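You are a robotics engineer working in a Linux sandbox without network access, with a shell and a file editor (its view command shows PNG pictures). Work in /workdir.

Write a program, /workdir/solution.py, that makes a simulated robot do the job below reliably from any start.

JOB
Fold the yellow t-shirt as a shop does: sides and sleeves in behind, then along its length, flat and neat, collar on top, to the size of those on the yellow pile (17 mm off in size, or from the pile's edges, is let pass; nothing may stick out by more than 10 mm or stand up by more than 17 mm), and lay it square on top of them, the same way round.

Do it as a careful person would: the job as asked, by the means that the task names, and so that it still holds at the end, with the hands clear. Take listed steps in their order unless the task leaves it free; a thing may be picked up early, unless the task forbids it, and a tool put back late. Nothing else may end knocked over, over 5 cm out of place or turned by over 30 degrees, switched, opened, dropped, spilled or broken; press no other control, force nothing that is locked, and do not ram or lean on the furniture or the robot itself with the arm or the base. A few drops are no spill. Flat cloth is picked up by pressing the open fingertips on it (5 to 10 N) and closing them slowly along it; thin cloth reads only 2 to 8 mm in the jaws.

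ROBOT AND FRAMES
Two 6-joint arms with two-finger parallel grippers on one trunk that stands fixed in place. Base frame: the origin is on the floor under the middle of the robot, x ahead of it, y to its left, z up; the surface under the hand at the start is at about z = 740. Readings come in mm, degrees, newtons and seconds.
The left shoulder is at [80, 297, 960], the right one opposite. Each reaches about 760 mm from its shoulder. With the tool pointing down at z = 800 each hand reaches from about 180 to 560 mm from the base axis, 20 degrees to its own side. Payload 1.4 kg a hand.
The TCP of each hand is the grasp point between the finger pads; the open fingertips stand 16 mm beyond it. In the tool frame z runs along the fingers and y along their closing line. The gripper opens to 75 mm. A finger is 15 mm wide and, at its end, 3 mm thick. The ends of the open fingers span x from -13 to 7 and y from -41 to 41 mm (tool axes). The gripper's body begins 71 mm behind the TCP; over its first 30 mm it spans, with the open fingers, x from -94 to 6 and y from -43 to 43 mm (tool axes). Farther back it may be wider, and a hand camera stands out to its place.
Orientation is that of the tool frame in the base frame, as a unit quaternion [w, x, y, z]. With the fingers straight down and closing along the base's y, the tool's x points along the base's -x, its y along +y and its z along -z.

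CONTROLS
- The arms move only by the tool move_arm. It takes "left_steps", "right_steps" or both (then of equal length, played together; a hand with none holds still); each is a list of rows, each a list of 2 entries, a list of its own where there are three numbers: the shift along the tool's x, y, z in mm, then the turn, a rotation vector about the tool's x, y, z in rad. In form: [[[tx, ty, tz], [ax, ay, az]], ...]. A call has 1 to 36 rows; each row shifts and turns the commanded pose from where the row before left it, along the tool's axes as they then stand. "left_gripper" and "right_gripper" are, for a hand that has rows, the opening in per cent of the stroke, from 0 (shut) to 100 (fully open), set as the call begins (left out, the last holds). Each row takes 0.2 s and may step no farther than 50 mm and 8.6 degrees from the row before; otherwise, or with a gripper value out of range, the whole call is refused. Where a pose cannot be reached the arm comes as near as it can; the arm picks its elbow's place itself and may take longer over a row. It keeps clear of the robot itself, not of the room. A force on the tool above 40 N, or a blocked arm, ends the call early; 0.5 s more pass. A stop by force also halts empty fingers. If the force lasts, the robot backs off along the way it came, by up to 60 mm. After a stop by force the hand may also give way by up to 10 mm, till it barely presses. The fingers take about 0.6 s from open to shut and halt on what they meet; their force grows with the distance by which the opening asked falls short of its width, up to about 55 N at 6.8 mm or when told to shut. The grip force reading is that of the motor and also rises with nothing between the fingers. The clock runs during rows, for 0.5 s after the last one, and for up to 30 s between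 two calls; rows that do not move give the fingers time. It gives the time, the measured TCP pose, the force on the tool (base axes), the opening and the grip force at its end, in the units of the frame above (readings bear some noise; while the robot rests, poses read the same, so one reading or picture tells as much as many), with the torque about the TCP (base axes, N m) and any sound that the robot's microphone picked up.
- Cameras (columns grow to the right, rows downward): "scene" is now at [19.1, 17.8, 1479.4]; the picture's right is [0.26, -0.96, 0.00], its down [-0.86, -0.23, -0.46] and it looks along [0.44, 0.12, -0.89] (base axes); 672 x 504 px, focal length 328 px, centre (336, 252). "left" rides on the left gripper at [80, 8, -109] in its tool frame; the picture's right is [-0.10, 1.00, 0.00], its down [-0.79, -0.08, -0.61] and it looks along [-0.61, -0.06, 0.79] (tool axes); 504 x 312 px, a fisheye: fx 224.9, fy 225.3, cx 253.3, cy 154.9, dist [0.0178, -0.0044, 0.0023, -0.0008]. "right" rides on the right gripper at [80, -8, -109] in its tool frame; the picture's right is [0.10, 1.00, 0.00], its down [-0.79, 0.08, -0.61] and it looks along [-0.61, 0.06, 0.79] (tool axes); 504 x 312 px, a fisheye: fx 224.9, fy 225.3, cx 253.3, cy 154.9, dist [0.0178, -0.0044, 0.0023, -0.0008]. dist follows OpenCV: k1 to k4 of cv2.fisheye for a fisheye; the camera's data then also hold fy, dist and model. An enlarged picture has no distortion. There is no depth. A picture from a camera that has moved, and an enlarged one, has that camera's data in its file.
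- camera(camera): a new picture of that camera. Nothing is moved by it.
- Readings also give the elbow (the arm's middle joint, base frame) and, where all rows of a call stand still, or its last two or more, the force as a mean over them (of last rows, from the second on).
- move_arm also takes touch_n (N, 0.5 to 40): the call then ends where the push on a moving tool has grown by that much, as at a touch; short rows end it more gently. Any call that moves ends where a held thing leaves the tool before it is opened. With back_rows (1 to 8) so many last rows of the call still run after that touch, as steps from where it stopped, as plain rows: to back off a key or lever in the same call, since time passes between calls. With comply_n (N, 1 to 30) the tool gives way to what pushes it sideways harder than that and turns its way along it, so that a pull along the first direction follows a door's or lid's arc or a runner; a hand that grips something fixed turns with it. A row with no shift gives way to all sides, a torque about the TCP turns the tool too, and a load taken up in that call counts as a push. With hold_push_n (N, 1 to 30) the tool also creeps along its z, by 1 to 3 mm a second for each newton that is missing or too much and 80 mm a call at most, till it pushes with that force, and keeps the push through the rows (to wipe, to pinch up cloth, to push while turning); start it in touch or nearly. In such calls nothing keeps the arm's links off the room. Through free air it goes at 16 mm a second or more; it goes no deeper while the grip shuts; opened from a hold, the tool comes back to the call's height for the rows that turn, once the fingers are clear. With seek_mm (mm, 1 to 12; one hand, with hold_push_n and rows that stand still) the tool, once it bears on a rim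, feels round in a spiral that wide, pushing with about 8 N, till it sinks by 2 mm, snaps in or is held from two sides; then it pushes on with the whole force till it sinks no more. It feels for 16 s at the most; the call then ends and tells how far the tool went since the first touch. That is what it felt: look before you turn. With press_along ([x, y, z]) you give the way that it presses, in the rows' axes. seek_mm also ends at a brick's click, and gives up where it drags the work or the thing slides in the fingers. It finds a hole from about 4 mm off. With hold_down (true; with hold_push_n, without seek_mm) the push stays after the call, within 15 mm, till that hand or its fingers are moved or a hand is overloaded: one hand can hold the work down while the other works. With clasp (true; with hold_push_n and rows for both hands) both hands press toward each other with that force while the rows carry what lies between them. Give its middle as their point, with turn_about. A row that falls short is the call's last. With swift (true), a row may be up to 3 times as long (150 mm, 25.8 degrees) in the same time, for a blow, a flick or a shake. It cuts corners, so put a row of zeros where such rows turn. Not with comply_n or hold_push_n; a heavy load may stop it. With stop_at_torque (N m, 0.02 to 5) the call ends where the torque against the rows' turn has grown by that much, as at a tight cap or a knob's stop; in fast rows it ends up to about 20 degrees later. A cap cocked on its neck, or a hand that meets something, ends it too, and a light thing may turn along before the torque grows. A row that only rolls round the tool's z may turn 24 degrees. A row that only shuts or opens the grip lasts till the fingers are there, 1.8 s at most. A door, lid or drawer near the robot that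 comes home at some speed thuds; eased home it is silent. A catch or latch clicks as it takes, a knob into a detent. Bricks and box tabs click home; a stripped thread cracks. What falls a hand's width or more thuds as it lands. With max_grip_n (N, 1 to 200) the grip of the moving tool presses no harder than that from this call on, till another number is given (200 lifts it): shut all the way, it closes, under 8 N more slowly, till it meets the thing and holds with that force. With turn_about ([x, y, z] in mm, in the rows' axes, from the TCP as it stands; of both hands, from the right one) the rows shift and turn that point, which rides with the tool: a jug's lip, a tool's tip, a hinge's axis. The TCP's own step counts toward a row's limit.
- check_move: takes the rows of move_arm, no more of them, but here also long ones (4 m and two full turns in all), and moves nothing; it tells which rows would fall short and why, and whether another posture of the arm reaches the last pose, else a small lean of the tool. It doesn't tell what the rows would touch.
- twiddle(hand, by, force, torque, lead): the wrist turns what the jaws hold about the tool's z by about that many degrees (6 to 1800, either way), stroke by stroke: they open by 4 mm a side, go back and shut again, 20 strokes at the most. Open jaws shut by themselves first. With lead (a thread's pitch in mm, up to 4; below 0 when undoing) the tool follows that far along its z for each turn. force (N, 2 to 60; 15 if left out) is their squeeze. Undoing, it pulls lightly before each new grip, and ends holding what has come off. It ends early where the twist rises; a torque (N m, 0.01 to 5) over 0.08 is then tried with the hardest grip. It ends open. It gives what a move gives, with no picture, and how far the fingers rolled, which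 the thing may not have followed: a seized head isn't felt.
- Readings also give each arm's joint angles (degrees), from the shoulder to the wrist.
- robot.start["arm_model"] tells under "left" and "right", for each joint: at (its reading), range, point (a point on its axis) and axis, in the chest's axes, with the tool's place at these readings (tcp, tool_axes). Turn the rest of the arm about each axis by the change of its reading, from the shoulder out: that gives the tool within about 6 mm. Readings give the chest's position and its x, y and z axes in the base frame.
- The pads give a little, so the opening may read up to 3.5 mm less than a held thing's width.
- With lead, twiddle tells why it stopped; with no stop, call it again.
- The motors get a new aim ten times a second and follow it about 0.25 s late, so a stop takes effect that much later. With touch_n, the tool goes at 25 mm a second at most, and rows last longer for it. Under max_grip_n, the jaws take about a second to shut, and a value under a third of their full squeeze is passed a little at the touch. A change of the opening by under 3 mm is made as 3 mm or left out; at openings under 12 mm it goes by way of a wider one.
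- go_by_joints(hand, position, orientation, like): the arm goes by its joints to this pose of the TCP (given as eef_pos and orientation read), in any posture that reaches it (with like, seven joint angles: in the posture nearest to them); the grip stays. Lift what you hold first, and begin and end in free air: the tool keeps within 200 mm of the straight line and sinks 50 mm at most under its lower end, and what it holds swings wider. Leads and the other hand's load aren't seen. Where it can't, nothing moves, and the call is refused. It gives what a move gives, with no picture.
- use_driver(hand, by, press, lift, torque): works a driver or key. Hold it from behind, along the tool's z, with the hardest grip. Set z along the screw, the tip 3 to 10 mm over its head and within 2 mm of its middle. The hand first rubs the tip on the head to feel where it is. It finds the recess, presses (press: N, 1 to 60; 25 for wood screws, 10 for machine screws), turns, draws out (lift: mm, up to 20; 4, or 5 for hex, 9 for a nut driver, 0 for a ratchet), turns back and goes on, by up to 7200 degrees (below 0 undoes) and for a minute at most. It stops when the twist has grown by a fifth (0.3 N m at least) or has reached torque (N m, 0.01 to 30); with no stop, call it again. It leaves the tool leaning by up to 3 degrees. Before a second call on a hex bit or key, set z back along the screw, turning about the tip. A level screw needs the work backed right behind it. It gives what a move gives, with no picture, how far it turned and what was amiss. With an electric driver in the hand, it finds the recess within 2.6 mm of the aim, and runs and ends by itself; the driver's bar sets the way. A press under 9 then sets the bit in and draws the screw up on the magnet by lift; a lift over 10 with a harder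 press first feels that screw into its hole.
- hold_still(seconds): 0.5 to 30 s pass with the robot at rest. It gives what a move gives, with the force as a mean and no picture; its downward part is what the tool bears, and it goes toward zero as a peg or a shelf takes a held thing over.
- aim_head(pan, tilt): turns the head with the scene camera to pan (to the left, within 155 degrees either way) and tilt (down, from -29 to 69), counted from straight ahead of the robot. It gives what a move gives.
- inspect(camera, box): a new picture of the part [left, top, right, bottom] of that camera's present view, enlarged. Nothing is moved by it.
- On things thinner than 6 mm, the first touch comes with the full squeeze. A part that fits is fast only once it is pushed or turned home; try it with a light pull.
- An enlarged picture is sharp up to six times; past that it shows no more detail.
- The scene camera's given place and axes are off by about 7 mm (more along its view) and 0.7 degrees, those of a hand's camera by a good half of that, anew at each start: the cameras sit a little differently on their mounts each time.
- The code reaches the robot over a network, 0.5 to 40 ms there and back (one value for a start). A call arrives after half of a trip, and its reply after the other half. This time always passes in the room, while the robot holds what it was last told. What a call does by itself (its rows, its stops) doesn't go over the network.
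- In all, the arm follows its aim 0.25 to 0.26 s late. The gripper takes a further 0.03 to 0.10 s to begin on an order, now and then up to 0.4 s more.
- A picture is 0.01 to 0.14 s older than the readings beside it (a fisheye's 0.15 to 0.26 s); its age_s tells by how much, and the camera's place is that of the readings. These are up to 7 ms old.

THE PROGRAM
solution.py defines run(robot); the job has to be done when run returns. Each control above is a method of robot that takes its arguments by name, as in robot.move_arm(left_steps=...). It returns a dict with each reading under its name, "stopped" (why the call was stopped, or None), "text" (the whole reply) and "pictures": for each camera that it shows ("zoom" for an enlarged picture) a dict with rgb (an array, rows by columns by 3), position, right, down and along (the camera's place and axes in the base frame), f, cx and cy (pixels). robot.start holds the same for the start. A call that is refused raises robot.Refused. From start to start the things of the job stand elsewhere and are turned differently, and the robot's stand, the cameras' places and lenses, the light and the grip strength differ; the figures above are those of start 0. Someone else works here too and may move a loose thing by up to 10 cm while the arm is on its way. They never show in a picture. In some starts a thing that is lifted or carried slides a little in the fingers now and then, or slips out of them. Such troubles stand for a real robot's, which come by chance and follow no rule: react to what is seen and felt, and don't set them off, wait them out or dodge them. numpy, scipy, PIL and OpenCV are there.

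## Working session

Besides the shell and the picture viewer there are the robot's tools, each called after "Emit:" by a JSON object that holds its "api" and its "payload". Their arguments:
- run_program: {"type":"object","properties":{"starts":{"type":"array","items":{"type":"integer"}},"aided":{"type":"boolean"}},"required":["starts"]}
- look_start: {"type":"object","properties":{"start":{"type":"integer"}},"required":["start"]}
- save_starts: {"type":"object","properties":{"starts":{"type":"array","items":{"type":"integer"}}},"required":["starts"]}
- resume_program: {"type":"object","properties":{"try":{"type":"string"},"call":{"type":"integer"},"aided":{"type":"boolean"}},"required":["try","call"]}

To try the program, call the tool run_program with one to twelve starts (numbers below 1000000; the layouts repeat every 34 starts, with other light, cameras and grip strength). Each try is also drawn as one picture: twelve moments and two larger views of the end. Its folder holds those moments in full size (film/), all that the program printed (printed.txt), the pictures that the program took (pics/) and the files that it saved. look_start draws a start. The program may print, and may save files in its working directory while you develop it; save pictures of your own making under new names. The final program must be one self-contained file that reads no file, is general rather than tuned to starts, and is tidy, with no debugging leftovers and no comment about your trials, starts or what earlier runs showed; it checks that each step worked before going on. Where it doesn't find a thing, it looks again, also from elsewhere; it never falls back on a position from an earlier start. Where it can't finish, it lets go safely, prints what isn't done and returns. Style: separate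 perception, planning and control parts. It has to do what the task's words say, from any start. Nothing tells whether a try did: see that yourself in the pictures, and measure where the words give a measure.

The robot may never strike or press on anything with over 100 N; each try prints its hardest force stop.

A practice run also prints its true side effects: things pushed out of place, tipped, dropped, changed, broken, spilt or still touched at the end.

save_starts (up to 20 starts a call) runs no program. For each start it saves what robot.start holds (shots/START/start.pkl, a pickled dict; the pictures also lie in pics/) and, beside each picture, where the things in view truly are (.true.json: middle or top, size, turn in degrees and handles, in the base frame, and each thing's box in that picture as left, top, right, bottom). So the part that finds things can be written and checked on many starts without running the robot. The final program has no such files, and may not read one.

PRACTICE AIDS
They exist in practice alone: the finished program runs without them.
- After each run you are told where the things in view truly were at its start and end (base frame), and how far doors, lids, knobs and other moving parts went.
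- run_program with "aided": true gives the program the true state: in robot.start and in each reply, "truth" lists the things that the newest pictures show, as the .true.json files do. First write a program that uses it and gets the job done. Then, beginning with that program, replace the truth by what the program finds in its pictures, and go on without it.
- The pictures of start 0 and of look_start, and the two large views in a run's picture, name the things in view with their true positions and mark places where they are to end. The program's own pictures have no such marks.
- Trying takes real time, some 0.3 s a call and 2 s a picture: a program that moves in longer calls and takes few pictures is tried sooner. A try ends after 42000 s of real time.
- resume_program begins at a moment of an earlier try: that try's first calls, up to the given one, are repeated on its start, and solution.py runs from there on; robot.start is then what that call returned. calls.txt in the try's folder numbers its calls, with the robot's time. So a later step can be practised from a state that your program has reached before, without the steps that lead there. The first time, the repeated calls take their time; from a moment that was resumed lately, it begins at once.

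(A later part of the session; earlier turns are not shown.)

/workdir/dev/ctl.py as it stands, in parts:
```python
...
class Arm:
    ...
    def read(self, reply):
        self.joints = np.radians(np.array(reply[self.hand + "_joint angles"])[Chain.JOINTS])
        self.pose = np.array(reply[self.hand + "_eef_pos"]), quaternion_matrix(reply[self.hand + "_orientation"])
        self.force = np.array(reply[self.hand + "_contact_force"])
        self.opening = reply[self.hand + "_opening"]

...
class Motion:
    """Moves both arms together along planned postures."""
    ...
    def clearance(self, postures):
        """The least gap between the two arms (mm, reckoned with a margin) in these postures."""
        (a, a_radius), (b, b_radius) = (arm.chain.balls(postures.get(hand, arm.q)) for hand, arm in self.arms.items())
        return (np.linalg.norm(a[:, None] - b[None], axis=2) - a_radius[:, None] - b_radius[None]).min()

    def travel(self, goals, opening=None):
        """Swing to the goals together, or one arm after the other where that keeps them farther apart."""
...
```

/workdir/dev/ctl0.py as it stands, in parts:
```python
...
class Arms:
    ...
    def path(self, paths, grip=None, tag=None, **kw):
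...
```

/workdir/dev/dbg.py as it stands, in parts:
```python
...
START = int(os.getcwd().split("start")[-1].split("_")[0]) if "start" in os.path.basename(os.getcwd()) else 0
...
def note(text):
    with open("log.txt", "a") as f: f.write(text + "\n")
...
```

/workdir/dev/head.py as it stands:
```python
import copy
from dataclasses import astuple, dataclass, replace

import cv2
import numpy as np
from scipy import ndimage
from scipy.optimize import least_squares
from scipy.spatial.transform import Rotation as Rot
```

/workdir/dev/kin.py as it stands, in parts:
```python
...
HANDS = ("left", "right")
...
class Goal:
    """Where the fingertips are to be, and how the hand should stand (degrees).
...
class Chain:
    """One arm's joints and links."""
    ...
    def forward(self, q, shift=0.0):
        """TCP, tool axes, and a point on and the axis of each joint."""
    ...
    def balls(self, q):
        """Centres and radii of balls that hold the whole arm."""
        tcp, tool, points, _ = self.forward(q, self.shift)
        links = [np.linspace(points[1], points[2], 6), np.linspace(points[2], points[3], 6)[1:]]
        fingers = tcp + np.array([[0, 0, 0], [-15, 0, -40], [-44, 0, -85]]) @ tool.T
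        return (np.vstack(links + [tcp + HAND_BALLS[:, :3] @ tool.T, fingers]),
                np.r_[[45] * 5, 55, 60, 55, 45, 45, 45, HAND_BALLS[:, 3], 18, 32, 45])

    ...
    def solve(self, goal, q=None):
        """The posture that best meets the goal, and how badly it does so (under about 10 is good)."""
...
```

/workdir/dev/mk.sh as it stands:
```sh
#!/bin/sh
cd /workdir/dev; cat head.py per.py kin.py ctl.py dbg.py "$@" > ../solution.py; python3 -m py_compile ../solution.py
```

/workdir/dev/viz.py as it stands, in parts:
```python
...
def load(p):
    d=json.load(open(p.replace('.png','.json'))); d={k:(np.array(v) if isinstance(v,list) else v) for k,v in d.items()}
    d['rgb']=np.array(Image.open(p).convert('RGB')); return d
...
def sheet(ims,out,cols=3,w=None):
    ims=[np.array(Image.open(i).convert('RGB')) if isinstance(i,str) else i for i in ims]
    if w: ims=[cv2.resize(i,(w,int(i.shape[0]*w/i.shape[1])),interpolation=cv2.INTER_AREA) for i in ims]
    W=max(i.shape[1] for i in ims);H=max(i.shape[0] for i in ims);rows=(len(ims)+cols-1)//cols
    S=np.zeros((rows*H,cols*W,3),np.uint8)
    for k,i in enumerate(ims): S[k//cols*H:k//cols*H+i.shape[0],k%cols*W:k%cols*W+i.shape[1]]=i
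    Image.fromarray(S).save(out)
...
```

View /tmp/a.png

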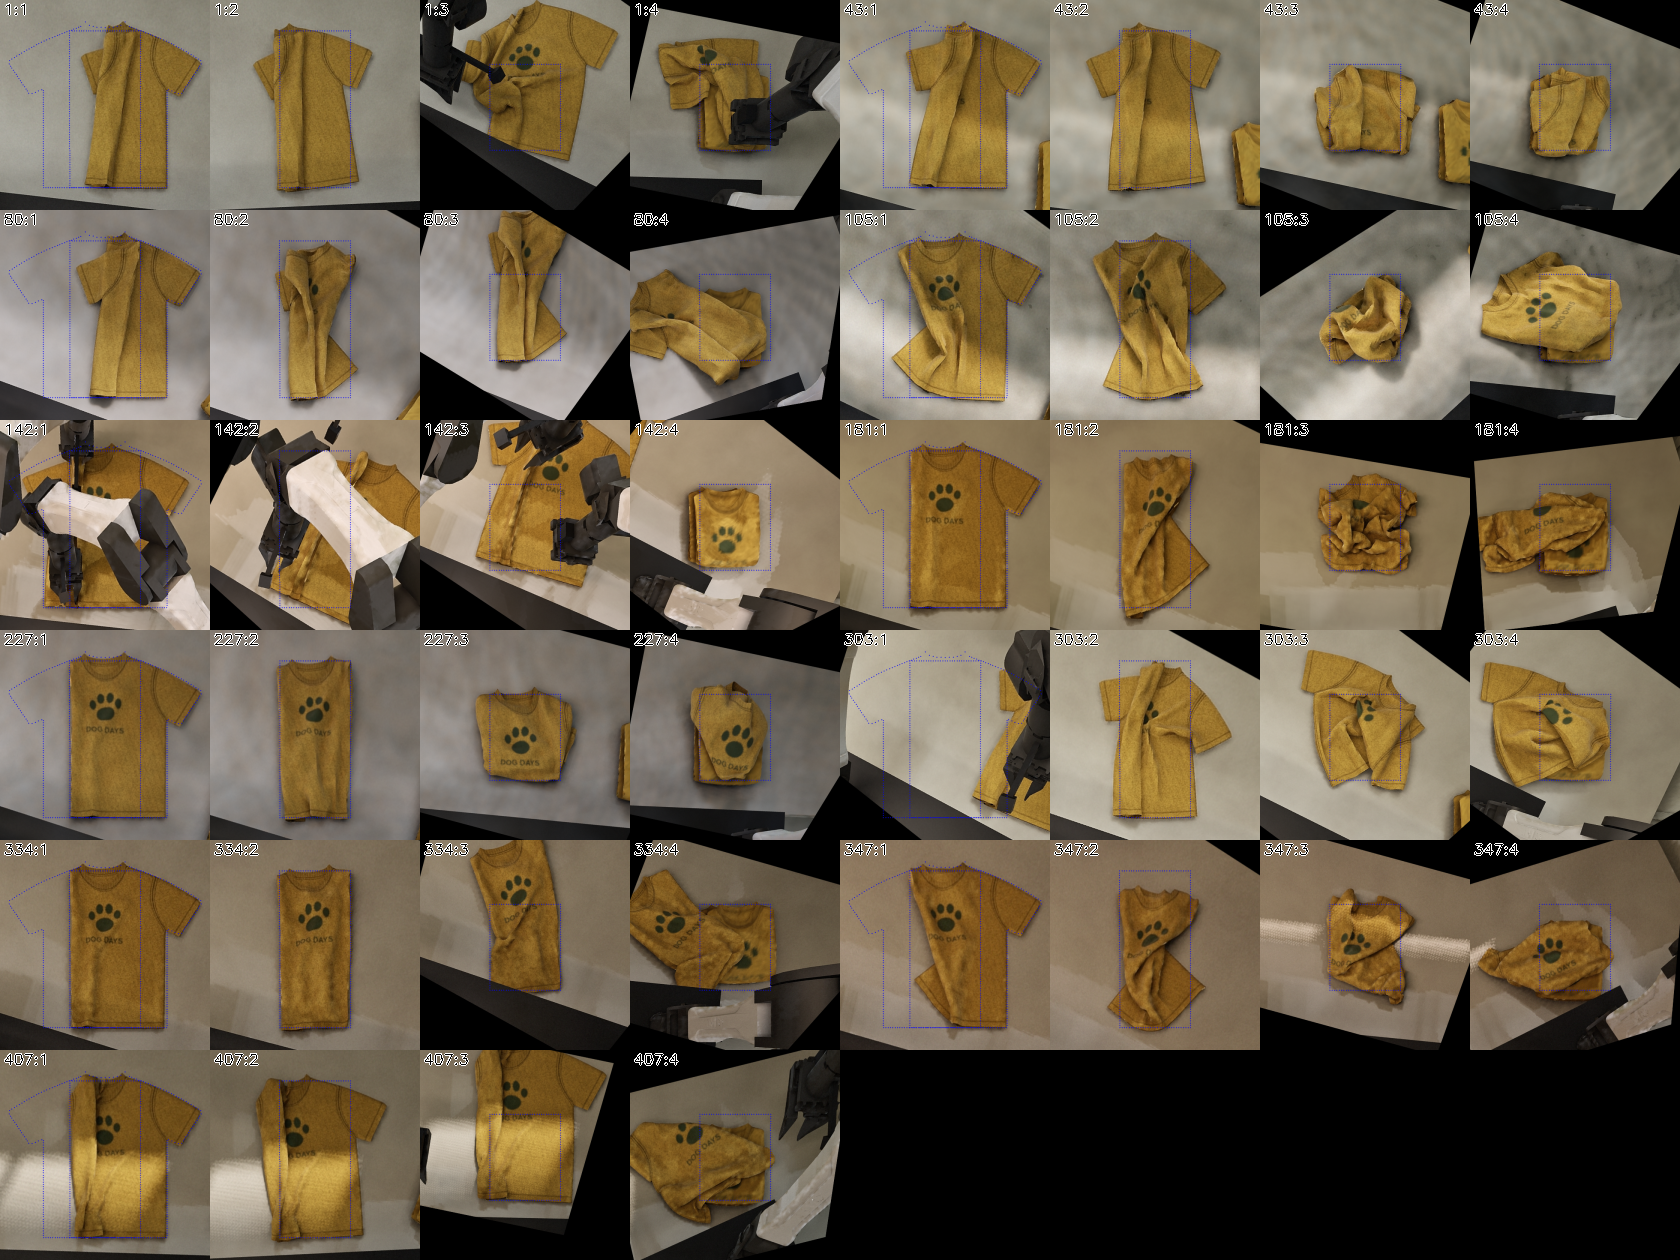

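```bash
cd /workdir/runs; sed -n 1,22p 008_start43/calls.txt | cut -c1-150; for s in 1 80 105 142 181 227 303 334 347 407; do echo "== $s"; grep -E -A2 'SHORT|STOP|^\[shut|^\[top' 008_start$s/log.txt | grep -E 'SHORT|STOP|^\[shut|^\[top|o=' | sed -E 's/ tip=\[[^]]*\]//; s/ real=[0-9]+//; s/the commanded pose.*//' | awk '/^\[/{printf "\n%s",$0;next} /SHORT|STOP/{printf "\n%s",substr($0,1,90);next} {printf " |%s", $0}' | tr -s ' ' | head -8 | cut -c1-210; done
```

```text
1 1.3 s aim_head
2 5.5 s move_arm
3 5.5 s camera
4 6.8 s move_arm
5 6.8 s inspect
6 13.8 s move_arm
7 13.8 s camera
8 13.8 s camera
9 15.1 s move_arm
10 15.1 s camera
11 15.1 s camera
12 16.7 s move_arm
13 22.2 s move_arm
14 23.7 s move_arm
15 25.0 s move_arm
16 26.0 s move_arm
17 27.9 s move_arm
18 35.0 s move_arm
19 35.0 s inspect
20 42.3 s move_arm
21 42.3 s camera
22 42.4 s camera
== 1

[shut] t=22.1 gap=21 | l e=[ 1.7 -2.8 13.4] h/l/t=9/25/-0 F=[-1.8 -0.1 10.1] o=2.8 | r e=[ 0.3 6.7 13.8] h/l/t=10/-25/2 F=[-3.2 -5.7 5.6] o=4.2
 SHORT left row 7 (row 7: the arm would meet the other arm; short by 15.0 mm and 1.0 degr
[top] t=24.2 gap=10 | l e=[-18.5 93.7 -91.5] h/l/t=10/31/-1 F=[-6.7 3.7 -1.3] o=2.6 | r e=[ -6.5 49.8 -49.1] h/l/t=11/-10/-0 F=[ 2.3 3.5 -1.4] o=4.2
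 SHORT left row 3 (row 3: the arm would meet the other arm; short by 30.0 mm and 4.0 degr | l e=[ 9. -211.3 105.9] h/l/t=8/35/-6 F=[-0.5 -0.4 -0.9] o=2.6
 SHORT right row 3 (row 3: joint 4 at its end (1 is at the shoulder); short by 17.0 mm an | l e=[-470.8 587.2 173.7] h/l/t=71/18/-6 F=[ 0.4 -0.6 2. ] o=25.6
 SHORT right row 4 (row 4: joint 4 at its end (1 is at the shoulder); short by 1.0 mm and
 SHORT right row 6 (row 6: the arm would meet the robot's body; short by 33.0 mm and 4.0 | l e=[-472.6 577.5 253.9] h/l/t=72/15/-9 F=[1.1 1. 2.3] o=25.6
== 80

[shut] t=22.8 gap=67 | l e=[ 9.4 -2.9 12.9] h/l/t=22/26/-2 F=[-4.6 -0.3 5. ] o=3.2 | r e=[-4.8 -1.2 10.5] h/l/t=6/-29/2 F=[-3.3 -3.6 2.8] o=3.8
 SHORT left row 8 (row 8: the arm would meet the other arm; short by 15.0 mm and 1.0 degr
[top] t=25.1 gap=27 | l e=[-29.5 66.9 -70. ] h/l/t=20/32/-3 F=[-6. 2. -0.8] o=3.2 | r e=[-10.3 35.7 -36.9] h/l/t=22/-11/-1 F=[3.3 4.4 1. ] o=3.8
 SHORT right row 1 (row 1: the arm would meet the other arm; short by 4.0 mm and 0.0 degr | l e=[ 16.8 -142.5 95.6] h/l/t=19/32/-3 F=[-2.6 0.6 -1.3] o=3.2
 SHORT left row 1 (row 1: the arm would meet the other arm; short by 7.0 mm and 1.0 degre
 SHORT right row 1 (row 1: the arm would meet the other arm; short by 36.0 mm and 6.0 deg
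 SHORT left row 30 (row 30: the arm would meet the other arm; short by 4.0 mm and 0.0 deg | l e=[14.5 23.8 16.1] h/l/t=20/66/-0 F=[-3.4 0.8 1.5] o=26.2
== 105

[shut] t=16.8 gap=36 | l e=[15.3 -7. 20.5] h/l/t=12/31/-2 F=[ 2.6 -2. 8.4] o=2.8 | r e=[ 0.3 4.3 15.6] h/l/t=13/-12/2 F=[ 0.2 -0.6 9. ] o=0.0
 STOP stopped in row 7 (right hand): the held thing left the tool; 
[top] t=19.3 gap=17 | l e=[-14.5 53.5 -78.1] h/l/t=7/46/-5 F=[ 1.4 -0.5 -0.6] o=2.4 | r e=[-10.7 18. -42.1] h/l/t=14/-12/-1 F=[-0.6 -0.3 -0.6] o=0.0
 SHORT left row 30 (row 30: the arm would meet the other arm; short by 10.0 mm and 1.0 de | l e=[-2.8 2.2 -5.5] h/l/t=24/70/0 F=[-5.4 2. 0.9] o=26.4
 SHORT left row 1 (row 1: the arm would meet the other arm; short by 10.0 mm and 2.0 degr
 SHORT right row 1 (row 1: the arm would meet the other arm; short by 9.0 mm and 7.0 degr
[shut] t=54.2 gap=125 | l e=[ 33.1 -18. 24.1] h/l/t=-11/58/-6 F=[ 0.5 -0.1 9.5] o=0.0 | r e=[-10.1 -2.5 13.6] h/l/t=25/-11/0 F=[-1.5 -1.5 9.6] o=2.4
== 142

[shut] t=17.4 gap=4 | l e=[ 8.7 -3.5 17.3] h/l/t=7/28/-1 F=[-4.5 0.5 6.2] o=3.0 | r e=[-1. 8.6 19.4] h/l/t=8/-23/3 F=[-1.6 -3.2 6.6] o=2.4
 SHORT right row 3 (row 3: the arm would meet the other arm; short by 9.0 mm and 2.0 degr
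[top] t=18.6 gap=-11 | l e=[ -20.3 144.6 -140.9] h/l/t=8/30/-0 F=[-4.8 1.5 0.5] o=3.0 | r e=[-13.7 92.4 -87.8] h/l/t=8/-20/1 F=[2.2 4.5 0.5] o=2.4
 SHORT right row 1 (row 1: the arm would meet the other arm; short by 36.0 mm and 2.0 deg | l e=[ 6.9 -125.2 24.7] h/l/t=10/30/0 F=[-1.3 -0.2 0.3] o=3.0
 SHORT right row 1 (row 1: the arm would meet the other arm; short by 14.0 mm and 5.0 deg
 SHORT left row 1 (row 1: the arm would meet the other arm; short by 12.0 mm and 1.0 degr
 SHORT right row 1 (row 1: the arm would meet the other arm; short by 45.0 mm and 7.0 deg
== 181

[shut] t=21.2 gap=62 | l e=[10.4 -2.1 18.8] h/l/t=22/26/-1 F=[-2.8 -0.8 10.8] o=4.2 | r e=[5.6 7. 9.5] h/l/t=23/-14/2 F=[-2.1 -3.3 5.1] o=4.2
[top] t=24.1 gap=47 | l e=[ -1.2 -10.1 20.4] h/l/t=9/48/-16 F=[ 4.2 -3.4 0.5] o=4.0 | r e=[ 5.8 -3.3 -2.8] h/l/t=23/-9/-1 F=[ 3.1 2.8 -0.6] o=4.2
[shut] t=52.4 gap=58 | l e=[23.1 -4.5 27.5] h/l/t=5/47/-3 F=[-0.7 -0.7 8.6] o=2.5 | r e=[ 0.5 -0.6 2.9] h/l/t=16/-10/-1 F=[-0.7 0.2 6.2] o=0.0
[top] t=55.0 gap=75 | l e=[ -6.6 3.4 -12.8] h/l/t=16/27/-0 F=[ 0. 0.8 -1.6] o=2.3 | r e=[1.4 1. 1.5] h/l/t=16/-8/2 F=[-3.5 -2.6 0.5] o=0.0
[shut] t=82.1 gap=48 | l e=[ 7.8 -8.5 24.3] h/l/t=16/16/-2 F=[-3.4 0. 16.5] o=3.4 | r e=[4.7 7.7 5.1] h/l/t=16/18/1 F=[-2.5 -1.3 4.3] o=3.1
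[top] t=85.8 gap=65 | l e=[-1.8 0.2 -2.2] h/l/t=-10/27/-2 F=[-5.7 2.4 -2.8] o=3.4 | r e=[-2.7 3.2 5.2] h/l/t=-6/29/10 F=[ 1.4 1. -0.2] o=3.1
 SHORT left row 6 (row 6: the arm would meet the other arm; short by 14.0 mm and 1.0 degr
== 227

[shut] t=22.2 gap=-6 | l e=[ 9.1 -6.3 10.1] h/l/t=3/28/-1 F=[-3.3 0. 4.1] o=4.1 | r e=[-0.4 9.3 14.7] h/l/t=4/-27/3 F=[ 1.6 -0.6 6.1] o=3.7
 STOP stopped in row 4 (left hand): the arm was blocked (arm near the other arm); 
[top] t=23.4 gap=-15 | l e=[ -15.1 178.7 -167.5] h/l/t=5/27/0 F=[ 1.6 -0.6 0. ] o=3.9 | r e=[ -1.3 106.5 -85.2] h/l/t=3/-24/2 F=[-3.8 -4.7 0.3] o=3.7
[shut] t=50.3 gap=50 | l e=[15.4 -7.7 15.8] h/l/t=8/44/-3 F=[-5.2 0.4 4.5] o=2.2 | r e=[-5. -0.5 7.2] h/l/t=17/-12/-0 F=[ 2.5 0.9 12.8] o=1.9
[top] t=52.9 gap=75 | l e=[-2. 3.8 -8.2] h/l/t=16/26/-1 F=[-0.8 0.5 -1.3] o=2.2 | r e=[ 1.7 1.6 -7.1] h/l/t=16/-10/2 F=[-1.6 -4.2 0. ] o=1.9
[shut] t=80.2 gap=44 | l e=[12.4 -6.4 13.9] h/l/t=-74/25/2 F=[-0.5 1.1 14.7] o=4.2 | r e=[0.7 4. 8.9] h/l/t=107/23/0 F=[-1.1 -1.7 13. ] o=3.6
[top] t=83.9 gap=66 | l e=[-0.9 6.3 -3.3] h/l/t=-84/29/13 F=[ 0. 0. -0.8] o=4.1 | r e=[ 0. 0.3 -15.7] h/l/t=86/29/-11 F=[3.2 0.8 0.2] o=3.4
== 303

[shut] t=21.1 gap=-2 | l e=[ 4.5 -1.3 16.8] h/l/t=7/28/-1 F=[-6. 2.3 5.8] o=2.6 | r e=[ 2.5 7.3 16.9] h/l/t=6/-18/2 F=[-1.7 -4.1 6.3] o=3.2
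 SHORT left row 1 (row 1: the arm would meet the other arm; short by 19.0 mm and 3.0 degr
 SHORT right row 1 (row 1: the arm would meet the other arm; short by 10.0 mm and 1.0 deg
[top] t=21.9 gap=-1 | l e=[ -15.8 177.4 -167.1] h/l/t=7/28/-1 F=[-5.6 1.5 4.9] o=2.6 | r e=[-10.2 103.7 -92.1] h/l/t=6/-18/2 F=[4.3 4.9 3.9] o=3.2
 SHORT left row 4 (row 4: the arm would meet the other arm; short by 19.0 mm and 2.0 degr | l e=[ 18.4 -218.1 55.8] h/l/t=3/38/-7 F=[-0.4 0.4 -1. ] o=2.6
 SHORT right row 4 (row 4: joint 4 at its end (1 is at the shoulder); short by 31.0 mm an
 SHORT left row 4 (row 4: the arm is stretched; short by 19.0 mm and 2.0 degrees) | l e=[-15.8 140.1 98.5] h/l/t=10/40/-9 F=[-2.4 1. 0.4] o=26.6
== 334

[shut] t=16.6 gap=71 | l e=[ 9. -6.1 13.8] h/l/t=23/27/-2 F=[-6.6 1.6 3.7] o=2.7 | r e=[-0.7 1.5 14.7] h/l/t=23/-13/1 F=[ 0.1 -0.8 11. ] o=1.9
[top] t=19.2 gap=62 | l e=[-4.8 -1. -4.4] h/l/t=6/50/-16 F=[-0.5 -1.2 -1. ] o=2.7 | r e=[ 6.4 1.4 -1.4] h/l/t=23/-8/0 F=[ 0.3 0.3 -1.4] o=1.9
[shut] t=47.7 gap=74 | l e=[19.7 -3. 30.5] h/l/t=3/47/-2 F=[-6.9 2.5 8.6] o=3.0 | r e=[-1.9 1.2 7.2] h/l/t=17/-10/0 F=[-0.7 -0.8 9.2] o=1.5
[top] t=50.7 gap=84 | l e=[-6.8 2.2 -7.3] h/l/t=17/27/-1 F=[ 0.5 0. -1.7] o=3.0 | r e=[2.7 1.8 0.8] h/l/t=17/-8/1 F=[-2.1 -3.3 -0.5] o=1.5
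 STOP stopped in row 2 (left hand): the arm was blocked (arm near the other arm); 
 SHORT right row 2 (row 2: the arm would meet the other arm; short by 30.0 mm and 4.0 deg | l e=[-11.2 2.5 27.7] h/l/t=14/12/1 F=[ 0.1 -0.5 0.9] o=39.9
[shut] t=72.2 gap=58 | l e=[-5. -0.9 27.8] h/l/t=14/13/0 F=[ 0.5 -0.2 1.7] o=3.0 | r e=[-1.8 2.6 61.4] h/l/t=15/22/0 F=[-2.3 -1.1 -0.5] o=0.0
== 347

[shut] t=22.0 gap=12 | l e=[ 7.8 -4.9 13. ] h/l/t=3/26/-1 F=[-4.3 2. 4. ] o=4.5 | r e=[-0.1 5.4 18.9] h/l/t=3/-33/2 F=[-1.4 -2.9 4.6] o=0.0
 STOP stopped in row 6 (left hand): the arm was blocked (arm near the other arm); 
[top] t=23.6 gap=0 | l e=[ -8.7 145.8 -136. ] h/l/t=4/29/0 F=[ 2.4 -1.1 0.8] o=2.5 | r e=[ -8.1 86.5 -77.2] h/l/t=3/-24/-1 F=[-2.3 -1.9 1.5] o=0.0
[shut] t=49.1 gap=128 | l e=[21.6 -9.6 20.9] h/l/t=-8/49/-4 F=[-3.7 1.2 5.2] o=2.2 | r e=[-7. -0.6 7.1] h/l/t=15/-13/1 F=[ 0.9 1.4 11.8] o=0.0
[top] t=51.9 gap=152 | l e=[1.9 6. 0.8] h/l/t=13/33/-3 F=[ 5.6 -0.6 0.7] o=2.2 | r e=[-3.1 -2.2 -7.3] h/l/t=15/-11/1 F=[-2.8 -3.8 -0.6] o=0.0
[shut] t=76.0 gap=67 | l e=[13.1 -6.5 23.6] h/l/t=-68/26/1 F=[-2.9 1.1 14.6] o=3.6 | r e=[-0.3 7.7 18.2] h/l/t=101/45/1 F=[-3.3 -2.7 12.9] o=1.7
[top] t=79.5 gap=59 | l e=[ 4.2 2.1 13.2] h/l/t=-94/29/19 F=[ 5.1 -1.8 2.5] o=3.4 | r e=[ -1.3 -7.7 -36.4] h/l/t=75/30/-6 F=[ 0.7 0.3 -0.4] o=1.7
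== 407

[shut] t=21.5 gap=-6 | l e=[ 4.1 -1.5 11. ] h/l/t=2/27/-1 F=[-6.8 1.9 3. ] o=3.7 | r e=[-0.2 6.5 13.8] h/l/t=2/-29/2 F=[-1.2 -3.1 4.7] o=1.9
[top] t=24.2 gap=5 | l e=[-4.3 -1. -7.4] h/l/t=-10/51/-11 F=[-0.5 0. -2.6] o=3.7 | r e=[ 0.6 -4.6 -2.3] h/l/t=3/-10/-1 F=[ 2.5 2.4 -0.3] o=1.9
 SHORT left row 8 (row 8: the arm would meet the other arm; short by 4.0 mm and 0.0 degre | l e=[ -0.7 -185. 108.3] h/l/t=6/35/-5 F=[-4.8 1.7 0.1] o=3.7
 SHORT right row 19 (row 19: joint 4 at its end (1 is at the shoulder); short by 21.0 mm 
 SHORT left row 14 (row 14: the arm can't take that pose from this posture; short by 23.0 | l e=[ 18.1 453.1 74.5] h/l/t=22/34/11 F=[ 2.2 0.5 -0.9] o=25.7
[shut] t=44.2 gap=332 | l e=[-5.3 9. 19.7] h/l/t=-29/51/-1 F=[-2.6 1.4 1.1] o=0.0 | r e=[ 108.3 -275.4 146.5] h/l/t=-32/-4/8 F=[-0.8 0.4 0.2] o=0.0
 SHORT right row 16 (row 16: joint 4 at its end (1 is at the shoulder); short by 8.0 mm a
```

```bash
cd /workdir/dev; python3 - <<'E'
from viz import *
import glob
ims=[]
for s,k in ((105,1),(181,3),(347,1),(347,3),(334,1),(334,3),(227,1),(227,3)):
    f=sorted(glob.glob(f'../runs/008_start{s}/pics/*_right.png'))[1:][k]
    i=np.array(Image.open(f).convert('RGB')); cv2.putText(i,f'{s} {os.path.basename(f)}',(4,18),0,.6,(255,255,0),2); ims.append(i)
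sheet(ims,'/tmp/a.png',4,420)
E
grep -h -E -A2 '^\[(hover|press)' ../runs/008_start181/log.txt | head -16 | cut -c1-130; grep -h sees ../runs/008_start181/log.txt | head -8; grep -h got ../runs/008_start{105,181,347}/log.txt
```

```text
[hover] t=13.9 real=35 gap=66
    l tip=[612.7 176.7 780.2] e=[15.5 -1.1  8.2] h/l/t=23/27/-1 F=[-5.4  1.3 -0.4] o=26.5
    r tip=[247.9  31.5 771.9] e=[ 0.6  1.9 -0.1] h/l/t=24/-9/0 F=[-2.2 -3.9  0.6] o=26.2
[press] t=15.7 real=56 gap=62
    l tip=[603.8 175.9 749.1] e=[ 6.6 -1.8 19.1] h/l/t=22/25/-0 F=[-1.9 -0.7  9.7] o=26.5
    r tip=[251.5  35.3 739.7] e=[4.2 5.7 9.7] h/l/t=24/-14/1 F=[-2.8 -4.2  4.9] o=26.2
--
[hover] t=45.0 real=529 gap=39
    l tip=[676.5  49.9 764.4] e=[ 5.6  2.4 -7.6] h/l/t=17/48/-1 F=[-5.7  2.8  0.9] o=26.0
    r tip=[302.6 -50.8 769.9] e=[-2.6  5.  -2.1] h/l/t=18/-10/1 F=[ 0.3 -0.1  0.4] o=26.2
--
[press] t=46.9 real=592 gap=56
    l tip=[691.9  45.6 757.6] e=[20.9 -1.9 27.6] h/l/t=7/47/-2 F=[-4.4  1.2 10.1] o=26.0
    r tip=[305.3 -56.1 732.9] e=[ 0.1 -0.3  2.9] h/l/t=16/-10/-1 F=[0.8 0.9 3.9] o=26.2
--
[hover] t=75.0 real=1208 gap=52
  left sees: change [-13.6   1.3  -9.5] [ 2.4  4.2 -4.7] share 1.00 n 460 surprise 6
  right sees: change [  5.8 -12.8  -6.7] [-1.3 -0.9  0.9] share 1.00 n 778 surprise 3
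  left sees: change [ 6.6 -0.9 12.1] [-0.1 -0.5 -0.1] share 1.00 n 596 surprise 43
  right sees: change [-1.6 -0.2 -0.1] [-0.  -0.1  0.2] share 1.00 n 855 surprise 2
  left sees: change [5.6 8.8 6.6] [ 0.7 -0.2  0.9] share 0.76 n 389 surprise 14
  right sees: change [ 4.   2.6 -4.3] [-1.  -0.4 -0.5] share 0.98 n 577 surprise 14
  left sees: change [0.8 0.2 2.6] [-0.  -0.2  0.1] share 0.12 n 46 surprise 2
  right sees: change [-0.5  2.2 -1.3] [ 0.1 -0.3  0.3] share 0.95 n 592 surprise 7
  got {'left': array([411.3,  83.6]), 'right': array([19.2, 96.2])}
  got {'left': array([ 419.9, -120.2]), 'right': array([   7.8, -101. ])}
  got {'left': array([229.8,  66.6]), 'right': array([203.1, -66.7])}
  got {'left': array([406.8,  88. ]), 'right': array([25.9, 96.3])}
  got {'left': array([ 418.9, -109.9]), 'right': array([ 18.3, -93.9])}
  got {'left': array([181.1,  62.7]), 'right': array([182.7, -73.9])}
  got {'left': array([405.5,  88.6]), 'right': array([18.2, 97.4])}
  got {'left': array([ 416.2, -118.6]), 'right': array([  11.1, -174.6])}
  got {'left': array([157.6,  52.9]), 'right': array([150.7, -68.8])}
```

View /tmp/a.png

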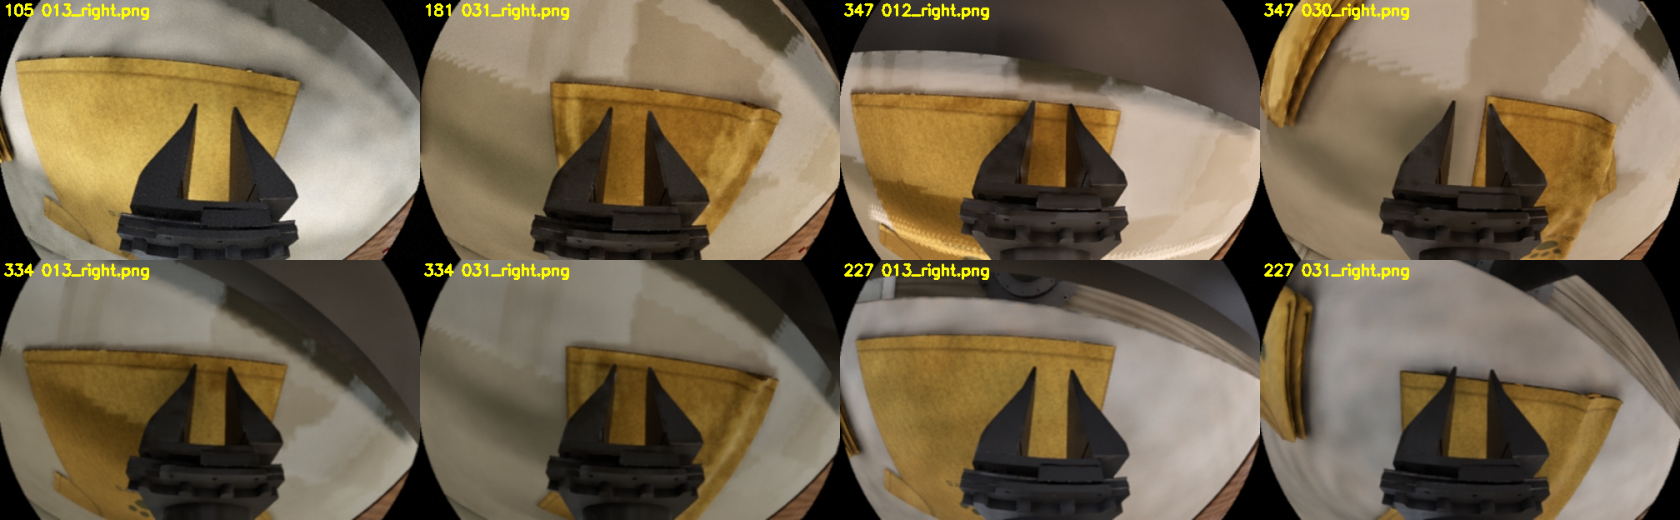

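```bash
cd /workdir/dev; python3 viz.py 008_start227 'pics/*zoom.png' 4 420 1:; grep -E 'TRUTH|after|got' ../runs/008_start227/log.txt | sed -E 's/"corners.*"top_z"/top/' | cut -c1-230;  grep -E 'TRUTH|after' ../runs/008_start334/log.txt | sed -E 's/"corners.*"top_z"/top/' | cut -c1-230 | head -5
```

```text
7
  TRUTH {"centre": [449.0, 27.0, 742.0], top: 750.0, "own_corners": [[205.0, 174.0, 742.0], [231.0, -158.0, 742.0], [583.0, -216.0, 743.0], [543.0, 287.0, 743.0]], "lies_open": 1.0, "neck": [651.0, 43.0, 742.0]}
  got {'left': array([406.6,  87.1]), 'right': array([ 18.2, 101.3])}
  TRUTH {"centre": [473.0, 83.0, 744.0], top: 759.0, "own_corners": [[232.0, 77.0, 742.0], [296.0, -116.0, 743.0], [653.0, -92.0, 742.0], [580.0, 99.0, 748.0]], "lies_open": 0.79, "neck": [655.0, 175.0, 742.0]}
after1 shift [-5.3  7.3] -1.5 share 1.00 edge [92. 89. 90. 89. 90. 89. 89. 90. 92. 94.]
  got {'left': array([ 410.3, -110.1]), 'right': array([ 13.1, -94.7])}
  TRUTH {"centre": [476.0, 104.0, 748.0], top: 769.0, "own_corners": [[241.0, 71.0, 742.0], [279.0, 21.0, 743.0], [592.0, 157.0, 745.0], [590.0, 92.0, 741.0]], "lies_open": 0.55, "neck": [660.0, 167.0, 742.0]}
after2 shift [15.  -7.6] -1.2 left [ 80.  84.  90.  94.  94.  94.  94.  97. 100. 102.] right [-85. -84. -90. -92. -93. -94. -97. -99. -99. -96.] collar 431.0
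  got {'left': array([209.2,  69.4]), 'right': array([200.8, -74.3])}
  TRUTH {"centre": [547.0, 40.0, 884.0], top: 1005.0, "own_corners": [[532.0, 96.0, 791.0], [522.0, -51.0, 805.0], [538.0, -8.0, 784.0], [545.0, 56.0, 819.0]], "lies_open": 0.13, "neck": [566.0, 84.0, 771.0]}
  TRUTH {"centre": [399.0, 26.0, 752.0], top: 772.0, "own_corners": [[481.0, 87.0, 746.0], [441.0, -86.0, 744.0], [481.0, -52.0, 743.0], [465.0, 43.0, 751.0]], "lies_open": 0.37, "neck": [520.0, 59.0, 742.0]}
after3 shift [-13.   -9.7] 2.9 left [ 55. 110. 112. 115. 117. 124. 130. 131.] right [ -91.  -99. -111. -122. -132. -124. -125. -121.] collar 249.0
  TRUTH {"centre": [477.0, 33.0, 841.0], top: 1007.0, "own_corners": [[410.0, 25.0, 766.0], [455.0, 18.0, 782.0], [444.0, -30.0, 752.0], [458.0, 46.0, 746.0]], "lies_open": 0.15, "neck": [530.0, 56.0, 742.0]}
  TRUTH {"centre": [492.0, -304.0, 860.0], top: 1037.0, "own_corners": [[449.0, -245.0, 786.0], [468.0, -291.0, 816.0], [431.0, -284.0, 796.0], [503.0, -262.0, 752.0]], "lies_open": 0.14, "neck": [509.0, -344.0, 742.0]}
  TRUTH {"centre": [406.0, -313.0, 801.0], top: 857.0, "own_corners": [[449.0, -247.0, 784.0], [427.0, -312.0, 801.0], [430.0, -318.0, 783.0], [485.0, -277.0, 747.0]], "lies_open": 0.26, "neck": [526.0, -329.0, 786.0]}
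  TRUTH {"centre": [469.0, -29.0, 742.0], top: 748.0, "own_corners": [[192.0, 40.0, 742.0], [316.0, -269.0, 742.0], [668.0, -220.0, 743.0], [482.0, 248.0, 743.0]], "lies_open": 1.0, "neck": [657.0, 47.0, 742.0]}
  TRUTH {"centre": [462.0, 71.0, 744.0], top: 763.0, "own_corners": [[224.0, 63.0, 746.0], [282.0, -123.0, 742.0], [639.0, -104.0, 742.0], [578.0, 78.0, 741.0]], "lies_open": 0.79, "neck": [643.0, 163.0, 742.0]}
after1 shift [-1.9 -0.7] -1.4 share 1.00 edge [89. 89. 89. 90. 91. 91. 89. 89. 93. 93.]
  TRUTH {"centre": [477.0, 94.0, 749.0], top: 769.0, "own_corners": [[242.0, 67.0, 742.0], [282.0, 8.0, 745.0], [586.0, 143.0, 745.0], [563.0, 113.0, 755.0]], "lies_open": 0.54, "neck": [661.0, 155.0, 742.0]}
after2 shift [24.  -3.1] -2.6 left [ 88.  89.  90.  91.  92.  93.  92.  95.  99. 101.] right [-86. -87. -89. -91. -95. -95. -95. -96. -95. -93.] collar 436.0
```

View /tmp/a.png

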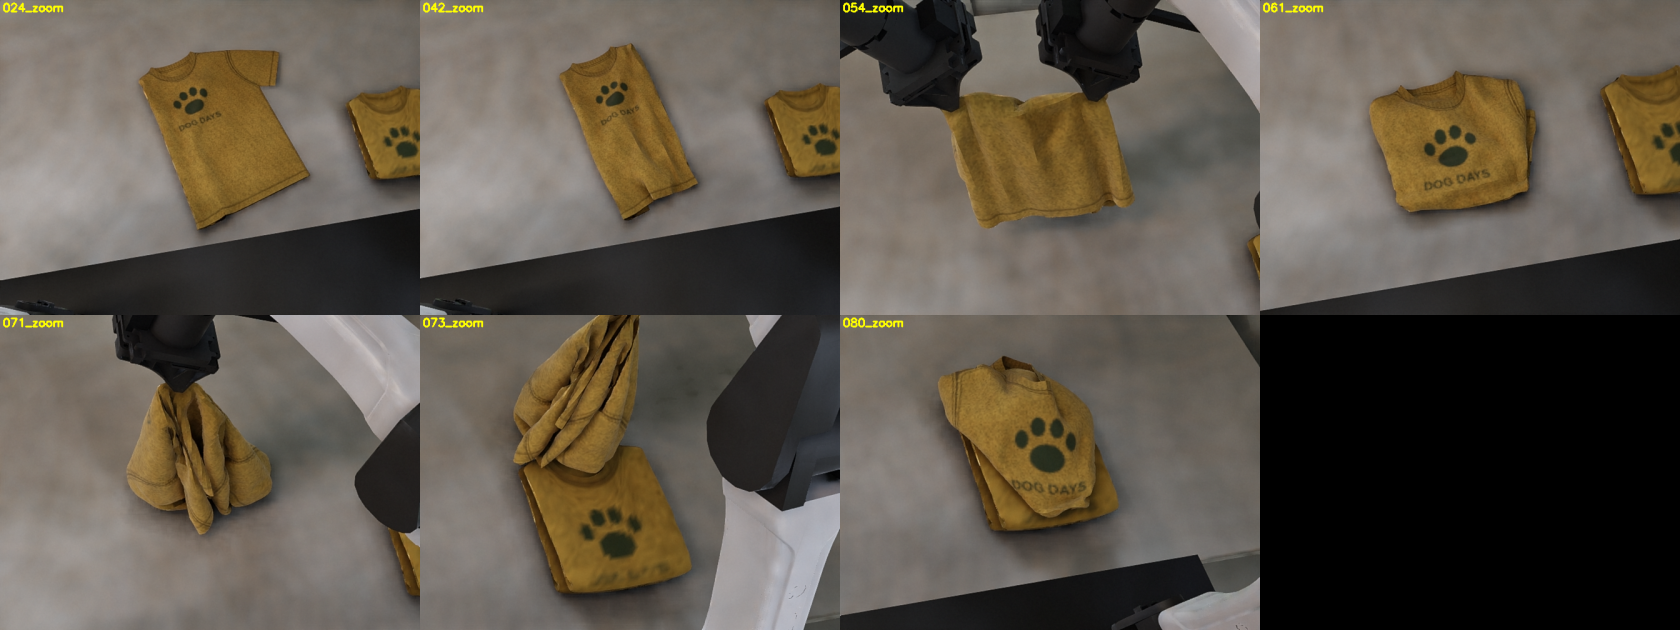

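```bash
cd /workdir/dev
cat > p6.py <<'E'
import re
def run(robot):
    m = Motion(robot); rng = np.random.default_rng(START); data = []
    home = {"left": Goal(np.array([330.0, 420, 950]), 20, 10, slack=1), "right": Goal(np.array([330.0, -420, 950]), -20, 10, slack=1)}
    m.travel(home); C = {h: m.arms[h].chain for h in HANDS}
    def rows(h, poses):
        last, out = m.arms[h].command, []
        for p in poses:
            out.append([(last[1].T @ (p[0] - last[0])).tolist(), Rot.from_matrix(last[1].T @ p[1]).as_rotvec().tolist()]); last = p
        return out
    t0 = time.time(); n = 0
    while time.time() - t0 < 200:
        ends = {}; mid = np.array([rng.uniform(280, 560), rng.uniform(-200, 200), rng.choice([750, rng.uniform(750, 1080)])])
        for h in HANDS:
            tip = mid + np.r_[rng.uniform(-200, 200), rng.uniform(-120, 120), rng.choice([0, rng.uniform(0, 80)])]
            b = C[h].points[0]; bearing = np.degrees(np.arctan2(tip[1] - b[1], tip[0] - b[0]))
            ends[h], miss = C[h].solve(Goal(tip, bearing + rng.uniform(-95, 95), rng.uniform(-25, 40), slack=rng.choice([0, 1])))
            if miss > 30 or tip[0] < 200: ends = None; break
        if not ends: continue
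        share = rng.choice([0.0, 0.5, 1.0]); sh = {"left": share, "right": 1 - share}
        def at(a): return {h: ends[h] - np.r_[a * sh[h], 0, 0, 0, 0, 0] for h in HANDS}
        A = np.linspace(1.6, -0.4, 60); G = np.array([m.clearance(at(a)) for a in A])
        if G[0] < 130 or G.min() > -20: continue
        a0, a1 = A[np.argmax(G < 130) - 1], A[np.argmax(G < -20)]
        way = [at(a) for a in np.linspace(a0, a1, 30)]
        pre = [{h: m.arms[h].q + (way[0][h] - m.arms[h].q) * s for h in HANDS} for s in np.linspace(0, 1, 7)[1:-1]]
        try: r = robot.check_move(**{h + "_steps": rows(h, [C[h].forward(w[h])[:2] for w in pre + way]) for h in HANDS})
        except robot.Refused as e: note("refused " + str(e)[:200]); continue
        if n < 4: note(r["text"]); note(str(list(r)))
        n += 1; data.append((pre + way, r["text"]))
    body = []; t0 = time.time()
    while time.time() - t0 < 40:
        h = rng.choice(HANDS); y = C[h].side * rng.uniform(-250, 520); z = rng.uniform(745, 900); b = C[h].points[0]
        g = Goal(np.array([340, y, z]), np.degrees(np.arctan2(y - b[1], 150)) + rng.uniform(-80, 80), rng.uniform(-30, 40))
        q, miss = C[h].solve(g)
        if miss > 20: continue
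        poses = [C[h].forward(m.arms[h].q + (q - m.arms[h].q) * s)[:2] for s in np.linspace(0, 1, 6)[1:]]
        poses += [(poses[-1][0] - (8 * i, 0, 0), poses[-1][1]) for i in range(1, 30)]
        try: body.append((h, q, poses, robot.check_move(**{h + "_steps": rows(h, poses)})["text"]))
        except robot.Refused as e: pass
    pickle.dump(dict(data=data, body=body, start={k: v for k, v in robot.start.items() if k != "pictures"}), open("data.pkl", "wb"))
E
./mk.sh p6.py
```

```text
(no output)
```

Emit:
{"api": "run_program", "payload": {"starts": [0,1,2]}}

```text
start 0: the program ran to its end; ended at 35 s after 500 calls; force stops 0; side effects: none; picture: runs/009_start0/film.png
truly, at the start (base frame, mm): yellow t-shirt middle [487.0, 161.0, 742.0], its own corners (two of the hem, then the upper outer ends) [[270.0, 345.0, 742.0], [243.0, 13.0, 742.0], [581.0, -100.0, 743.0], [621.0, 403.0, 743.0]], the middle of its top edge [689.0, 145.0, 742.0], 100% lying open; folded yellow t-shirt middle [367.0, -370.0, 771.0], turned -70.0 degrees; folded yellow t-shirt middle [375.0, -361.0, 750.0], turned -72.0 degrees
truly, at the end (base frame, mm): yellow t-shirt middle [487.0, 161.0, 742.0], its own corners (two of the hem, then the upper outer ends) [[270.0, 345.0, 742.0], [243.0, 13.0, 742.0], [581.0, -100.0, 743.0], [621.0, 403.0, 743.0]], the middle of its top edge [689.0, 145.0, 742.0], 100% lying open; folded yellow t-shirt middle [367.0, -370.0, 771.0], turned -70.0 degrees; folded yellow t-shirt middle [375.0, -361.0, 750.0], turned -72.0 degrees

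start 1: the program ran to its end; ended at 43 s after 461 calls; force stops 0; side effects: none; picture: runs/009_start1/film.png
truly, at the start (base frame, mm): yellow t-shirt middle [441.0, 38.0, 742.0], its own corners (two of the hem, then the upper outer ends) [[182.0, 157.0, 742.0], [246.0, -170.0, 742.0], [602.0, -187.0, 743.0], [505.0, 308.0, 743.0]], the middle of its top edge [640.0, 77.0, 742.0], 100% lying open; folded yellow t-shirt middle [373.0, -417.0, 771.0], turned -89.0 degrees; folded yellow t-shirt middle [383.0, -413.0, 750.0], turned -91.0 degrees
truly, at the end (base frame, mm): yellow t-shirt middle [441.0, 38.0, 742.0], its own corners (two of the hem, then the upper outer ends) [[182.0, 157.0, 742.0], [246.0, -170.0, 742.0], [602.0, -187.0, 743.0], [505.0, 308.0, 743.0]], the middle of its top edge [640.0, 77.0, 742.0], 100% lying open; folded yellow t-shirt middle [373.0, -417.0, 771.0], turned -89.0 degrees; folded yellow t-shirt middle [383.0, -413.0, 750.0], turned -91.0 degrees

start 2: the program ran to its end; ended at 41 s after 478 calls; force stops 0; side effects: none; picture: runs/009_start2/film.png
truly, at the start (base frame, mm): yellow t-shirt middle [530.0, 107.0, 742.0], its own corners (two of the hem, then the upper outer ends) [[266.0, 215.0, 742.0], [343.0, -109.0, 742.0], [700.0, -112.0, 743.0], [583.0, 379.0, 743.0]], the middle of its top edge [727.0, 153.0, 742.0], 100% lying open; folded yellow t-shirt middle [404.0, -302.0, 771.0], turned -103.0 degrees; folded yellow t-shirt middle [414.0, -303.0, 750.0], turned -106.0 degrees
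truly, at the end (base frame, mm): yellow t-shirt middle [530.0, 107.0, 742.0], its own corners (two of the hem, then the upper outer ends) [[266.0, 215.0, 742.0], [343.0, -109.0, 742.0], [700.0, -112.0, 743.0], [583.0, 379.0, 743.0]], the middle of its top edge [727.0, 153.0, 742.0], 100% lying open; folded yellow t-shirt middle [404.0, -302.0, 771.0], turned -103.0 degrees; folded yellow t-shirt middle [414.0, -303.0, 750.0], turned -106.0 degrees
```

```bash
cd /workdir/runs; cut -c1-700 009_start0/log.txt | head -12; python3 -c "
import pickle
for s in (0,1,2):
    d=pickle.load(open(f'009_start{s}/data.pkl','rb')); print(len(d['data']),len(d['body']))
print(d['body'][0][3][:600])"
```

```text
  travel [('left', 'right')] gap 35
left hand would fall short: row 25, 26, 27, 28, 29, 30, 31, 32, 33, 34, 35 (row 25: the arm would meet the other arm; short by 6.0 mm and 1.0 degrees; another posture of the arm reaches the last pose)
['stopped', 'text', 'left hand would fall short', 'pictures']
right hand would fall short: row 26, 27, 28, 29, 30, 31, 32, 33, 34, 35 (row 26: the arm would meet the other arm; short by 7.0 mm and 1.0 degrees; another posture of the arm reaches the last pose)
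['stopped', 'text', 'right hand would fall short', 'pictures']
every row is in reach
['stopped', 'text', 'every row is in reach', 'pictures']
left hand would fall short: row 31, 32, 33, 34, 35 (row 31: the arm would meet the other arm; short by 5.0 mm and 1.0 degrees; another posture of the arm reaches the last pose)
['stopped', 'text', 'left hand would fall short', 'pictures']
409 90
382 78
394 83
every row is in reach
```

```bash
cd /workdir/dev; cat > fit5.py <<'E'
exec(open('t2.py').read().split("if __name__")[0]+open('kin.py').read())
import re,collections
B=[];why=collections.Counter();FREE=[]
for s in (0,1,2):
    d=pickle.load(open(f'../runs/009_start{s}/data.pkl','rb')); C={h:Chain(d['start'],h) for h in HANDS}
    for way,text in d['data']:
        f=sorted((int(a),b) for a,b in re.findall(r'\(row (\d+): ([^;]*);',text))
        why[(f[0][1],f[0][0]>7) if f else 'free']+=1
        if f and 'other arm' in f[0][1] and f[0][0]>7:
            i=f[0][0]-1; B.append({h:C[h].forward((way[i][h]+way[i-1][h])/2) for h in HANDS}); B[-1]['g']=min((np.linalg.norm(a[:,None]-b[None],axis=2)-ra[:,None]-rb[None]).min() for (a,ra),(b,rb) in [[C[h].balls((way[i][h]+way[i-1][h])/2) for h in HANDS]])
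        if not f: FREE.append({h:C[h].forward(way[-1][h]) for h in HANDS})
print(why); print(np.percentile([b['g'] for b in B],[0,5,25,50,75,95,100]))
tcp,tool,pts,ax=C['left'].forward(np.radians([0,35,95,40,90,0])); print(pts,tcp,(pts-tcp)@tool)
pickle.dump((B,FREE),open('coll.pkl','wb'))
w=collections.Counter()
for s in (0,1,2):
    d=pickle.load(open(f'../runs/009_start{s}/data.pkl','rb'))
    for h,q,poses,text in d['body']:
        f=sorted((int(a),b) for a,b in re.findall(r'\(row (\d+): ([^;]*);',text)); w[f[0][1] if f else 'free']+=1
print(w)
E
python3 fit5.py
```

```text
Counter({('the arm would meet the other arm', True): 719, 'free': 452, ("the arm would meet the robot's body", False): 10, ("the arm would meet the robot's body", True): 4})
[-32.6 -20.1  -8.3   5.4  19.6  43.7  68. ]
[[  59.9  300.1  919.1]
 [  79.9  300.1  960. ]
 [ 231.4  300.2 1176.3]
 [ 457.6  300.2 1064.7]
 [ 509.3  300.3  998.7]
 [ 476.5  300.3  957. ]] [456.  300.2 820.4] [[ 373.2    0.2 -165.5]
 [ 346.4    0.1 -202.3]
 [ 160.    -0.2 -389.3]
 [ -43.7   -0.3 -240.4]
 [ -83.3   -0.2 -166.4]
 [ -43.7   -0.1 -131.1]]
Counter({"the arm would meet the robot's body": 215, 'free': 30, 'the arm would meet the other arm': 6})
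```

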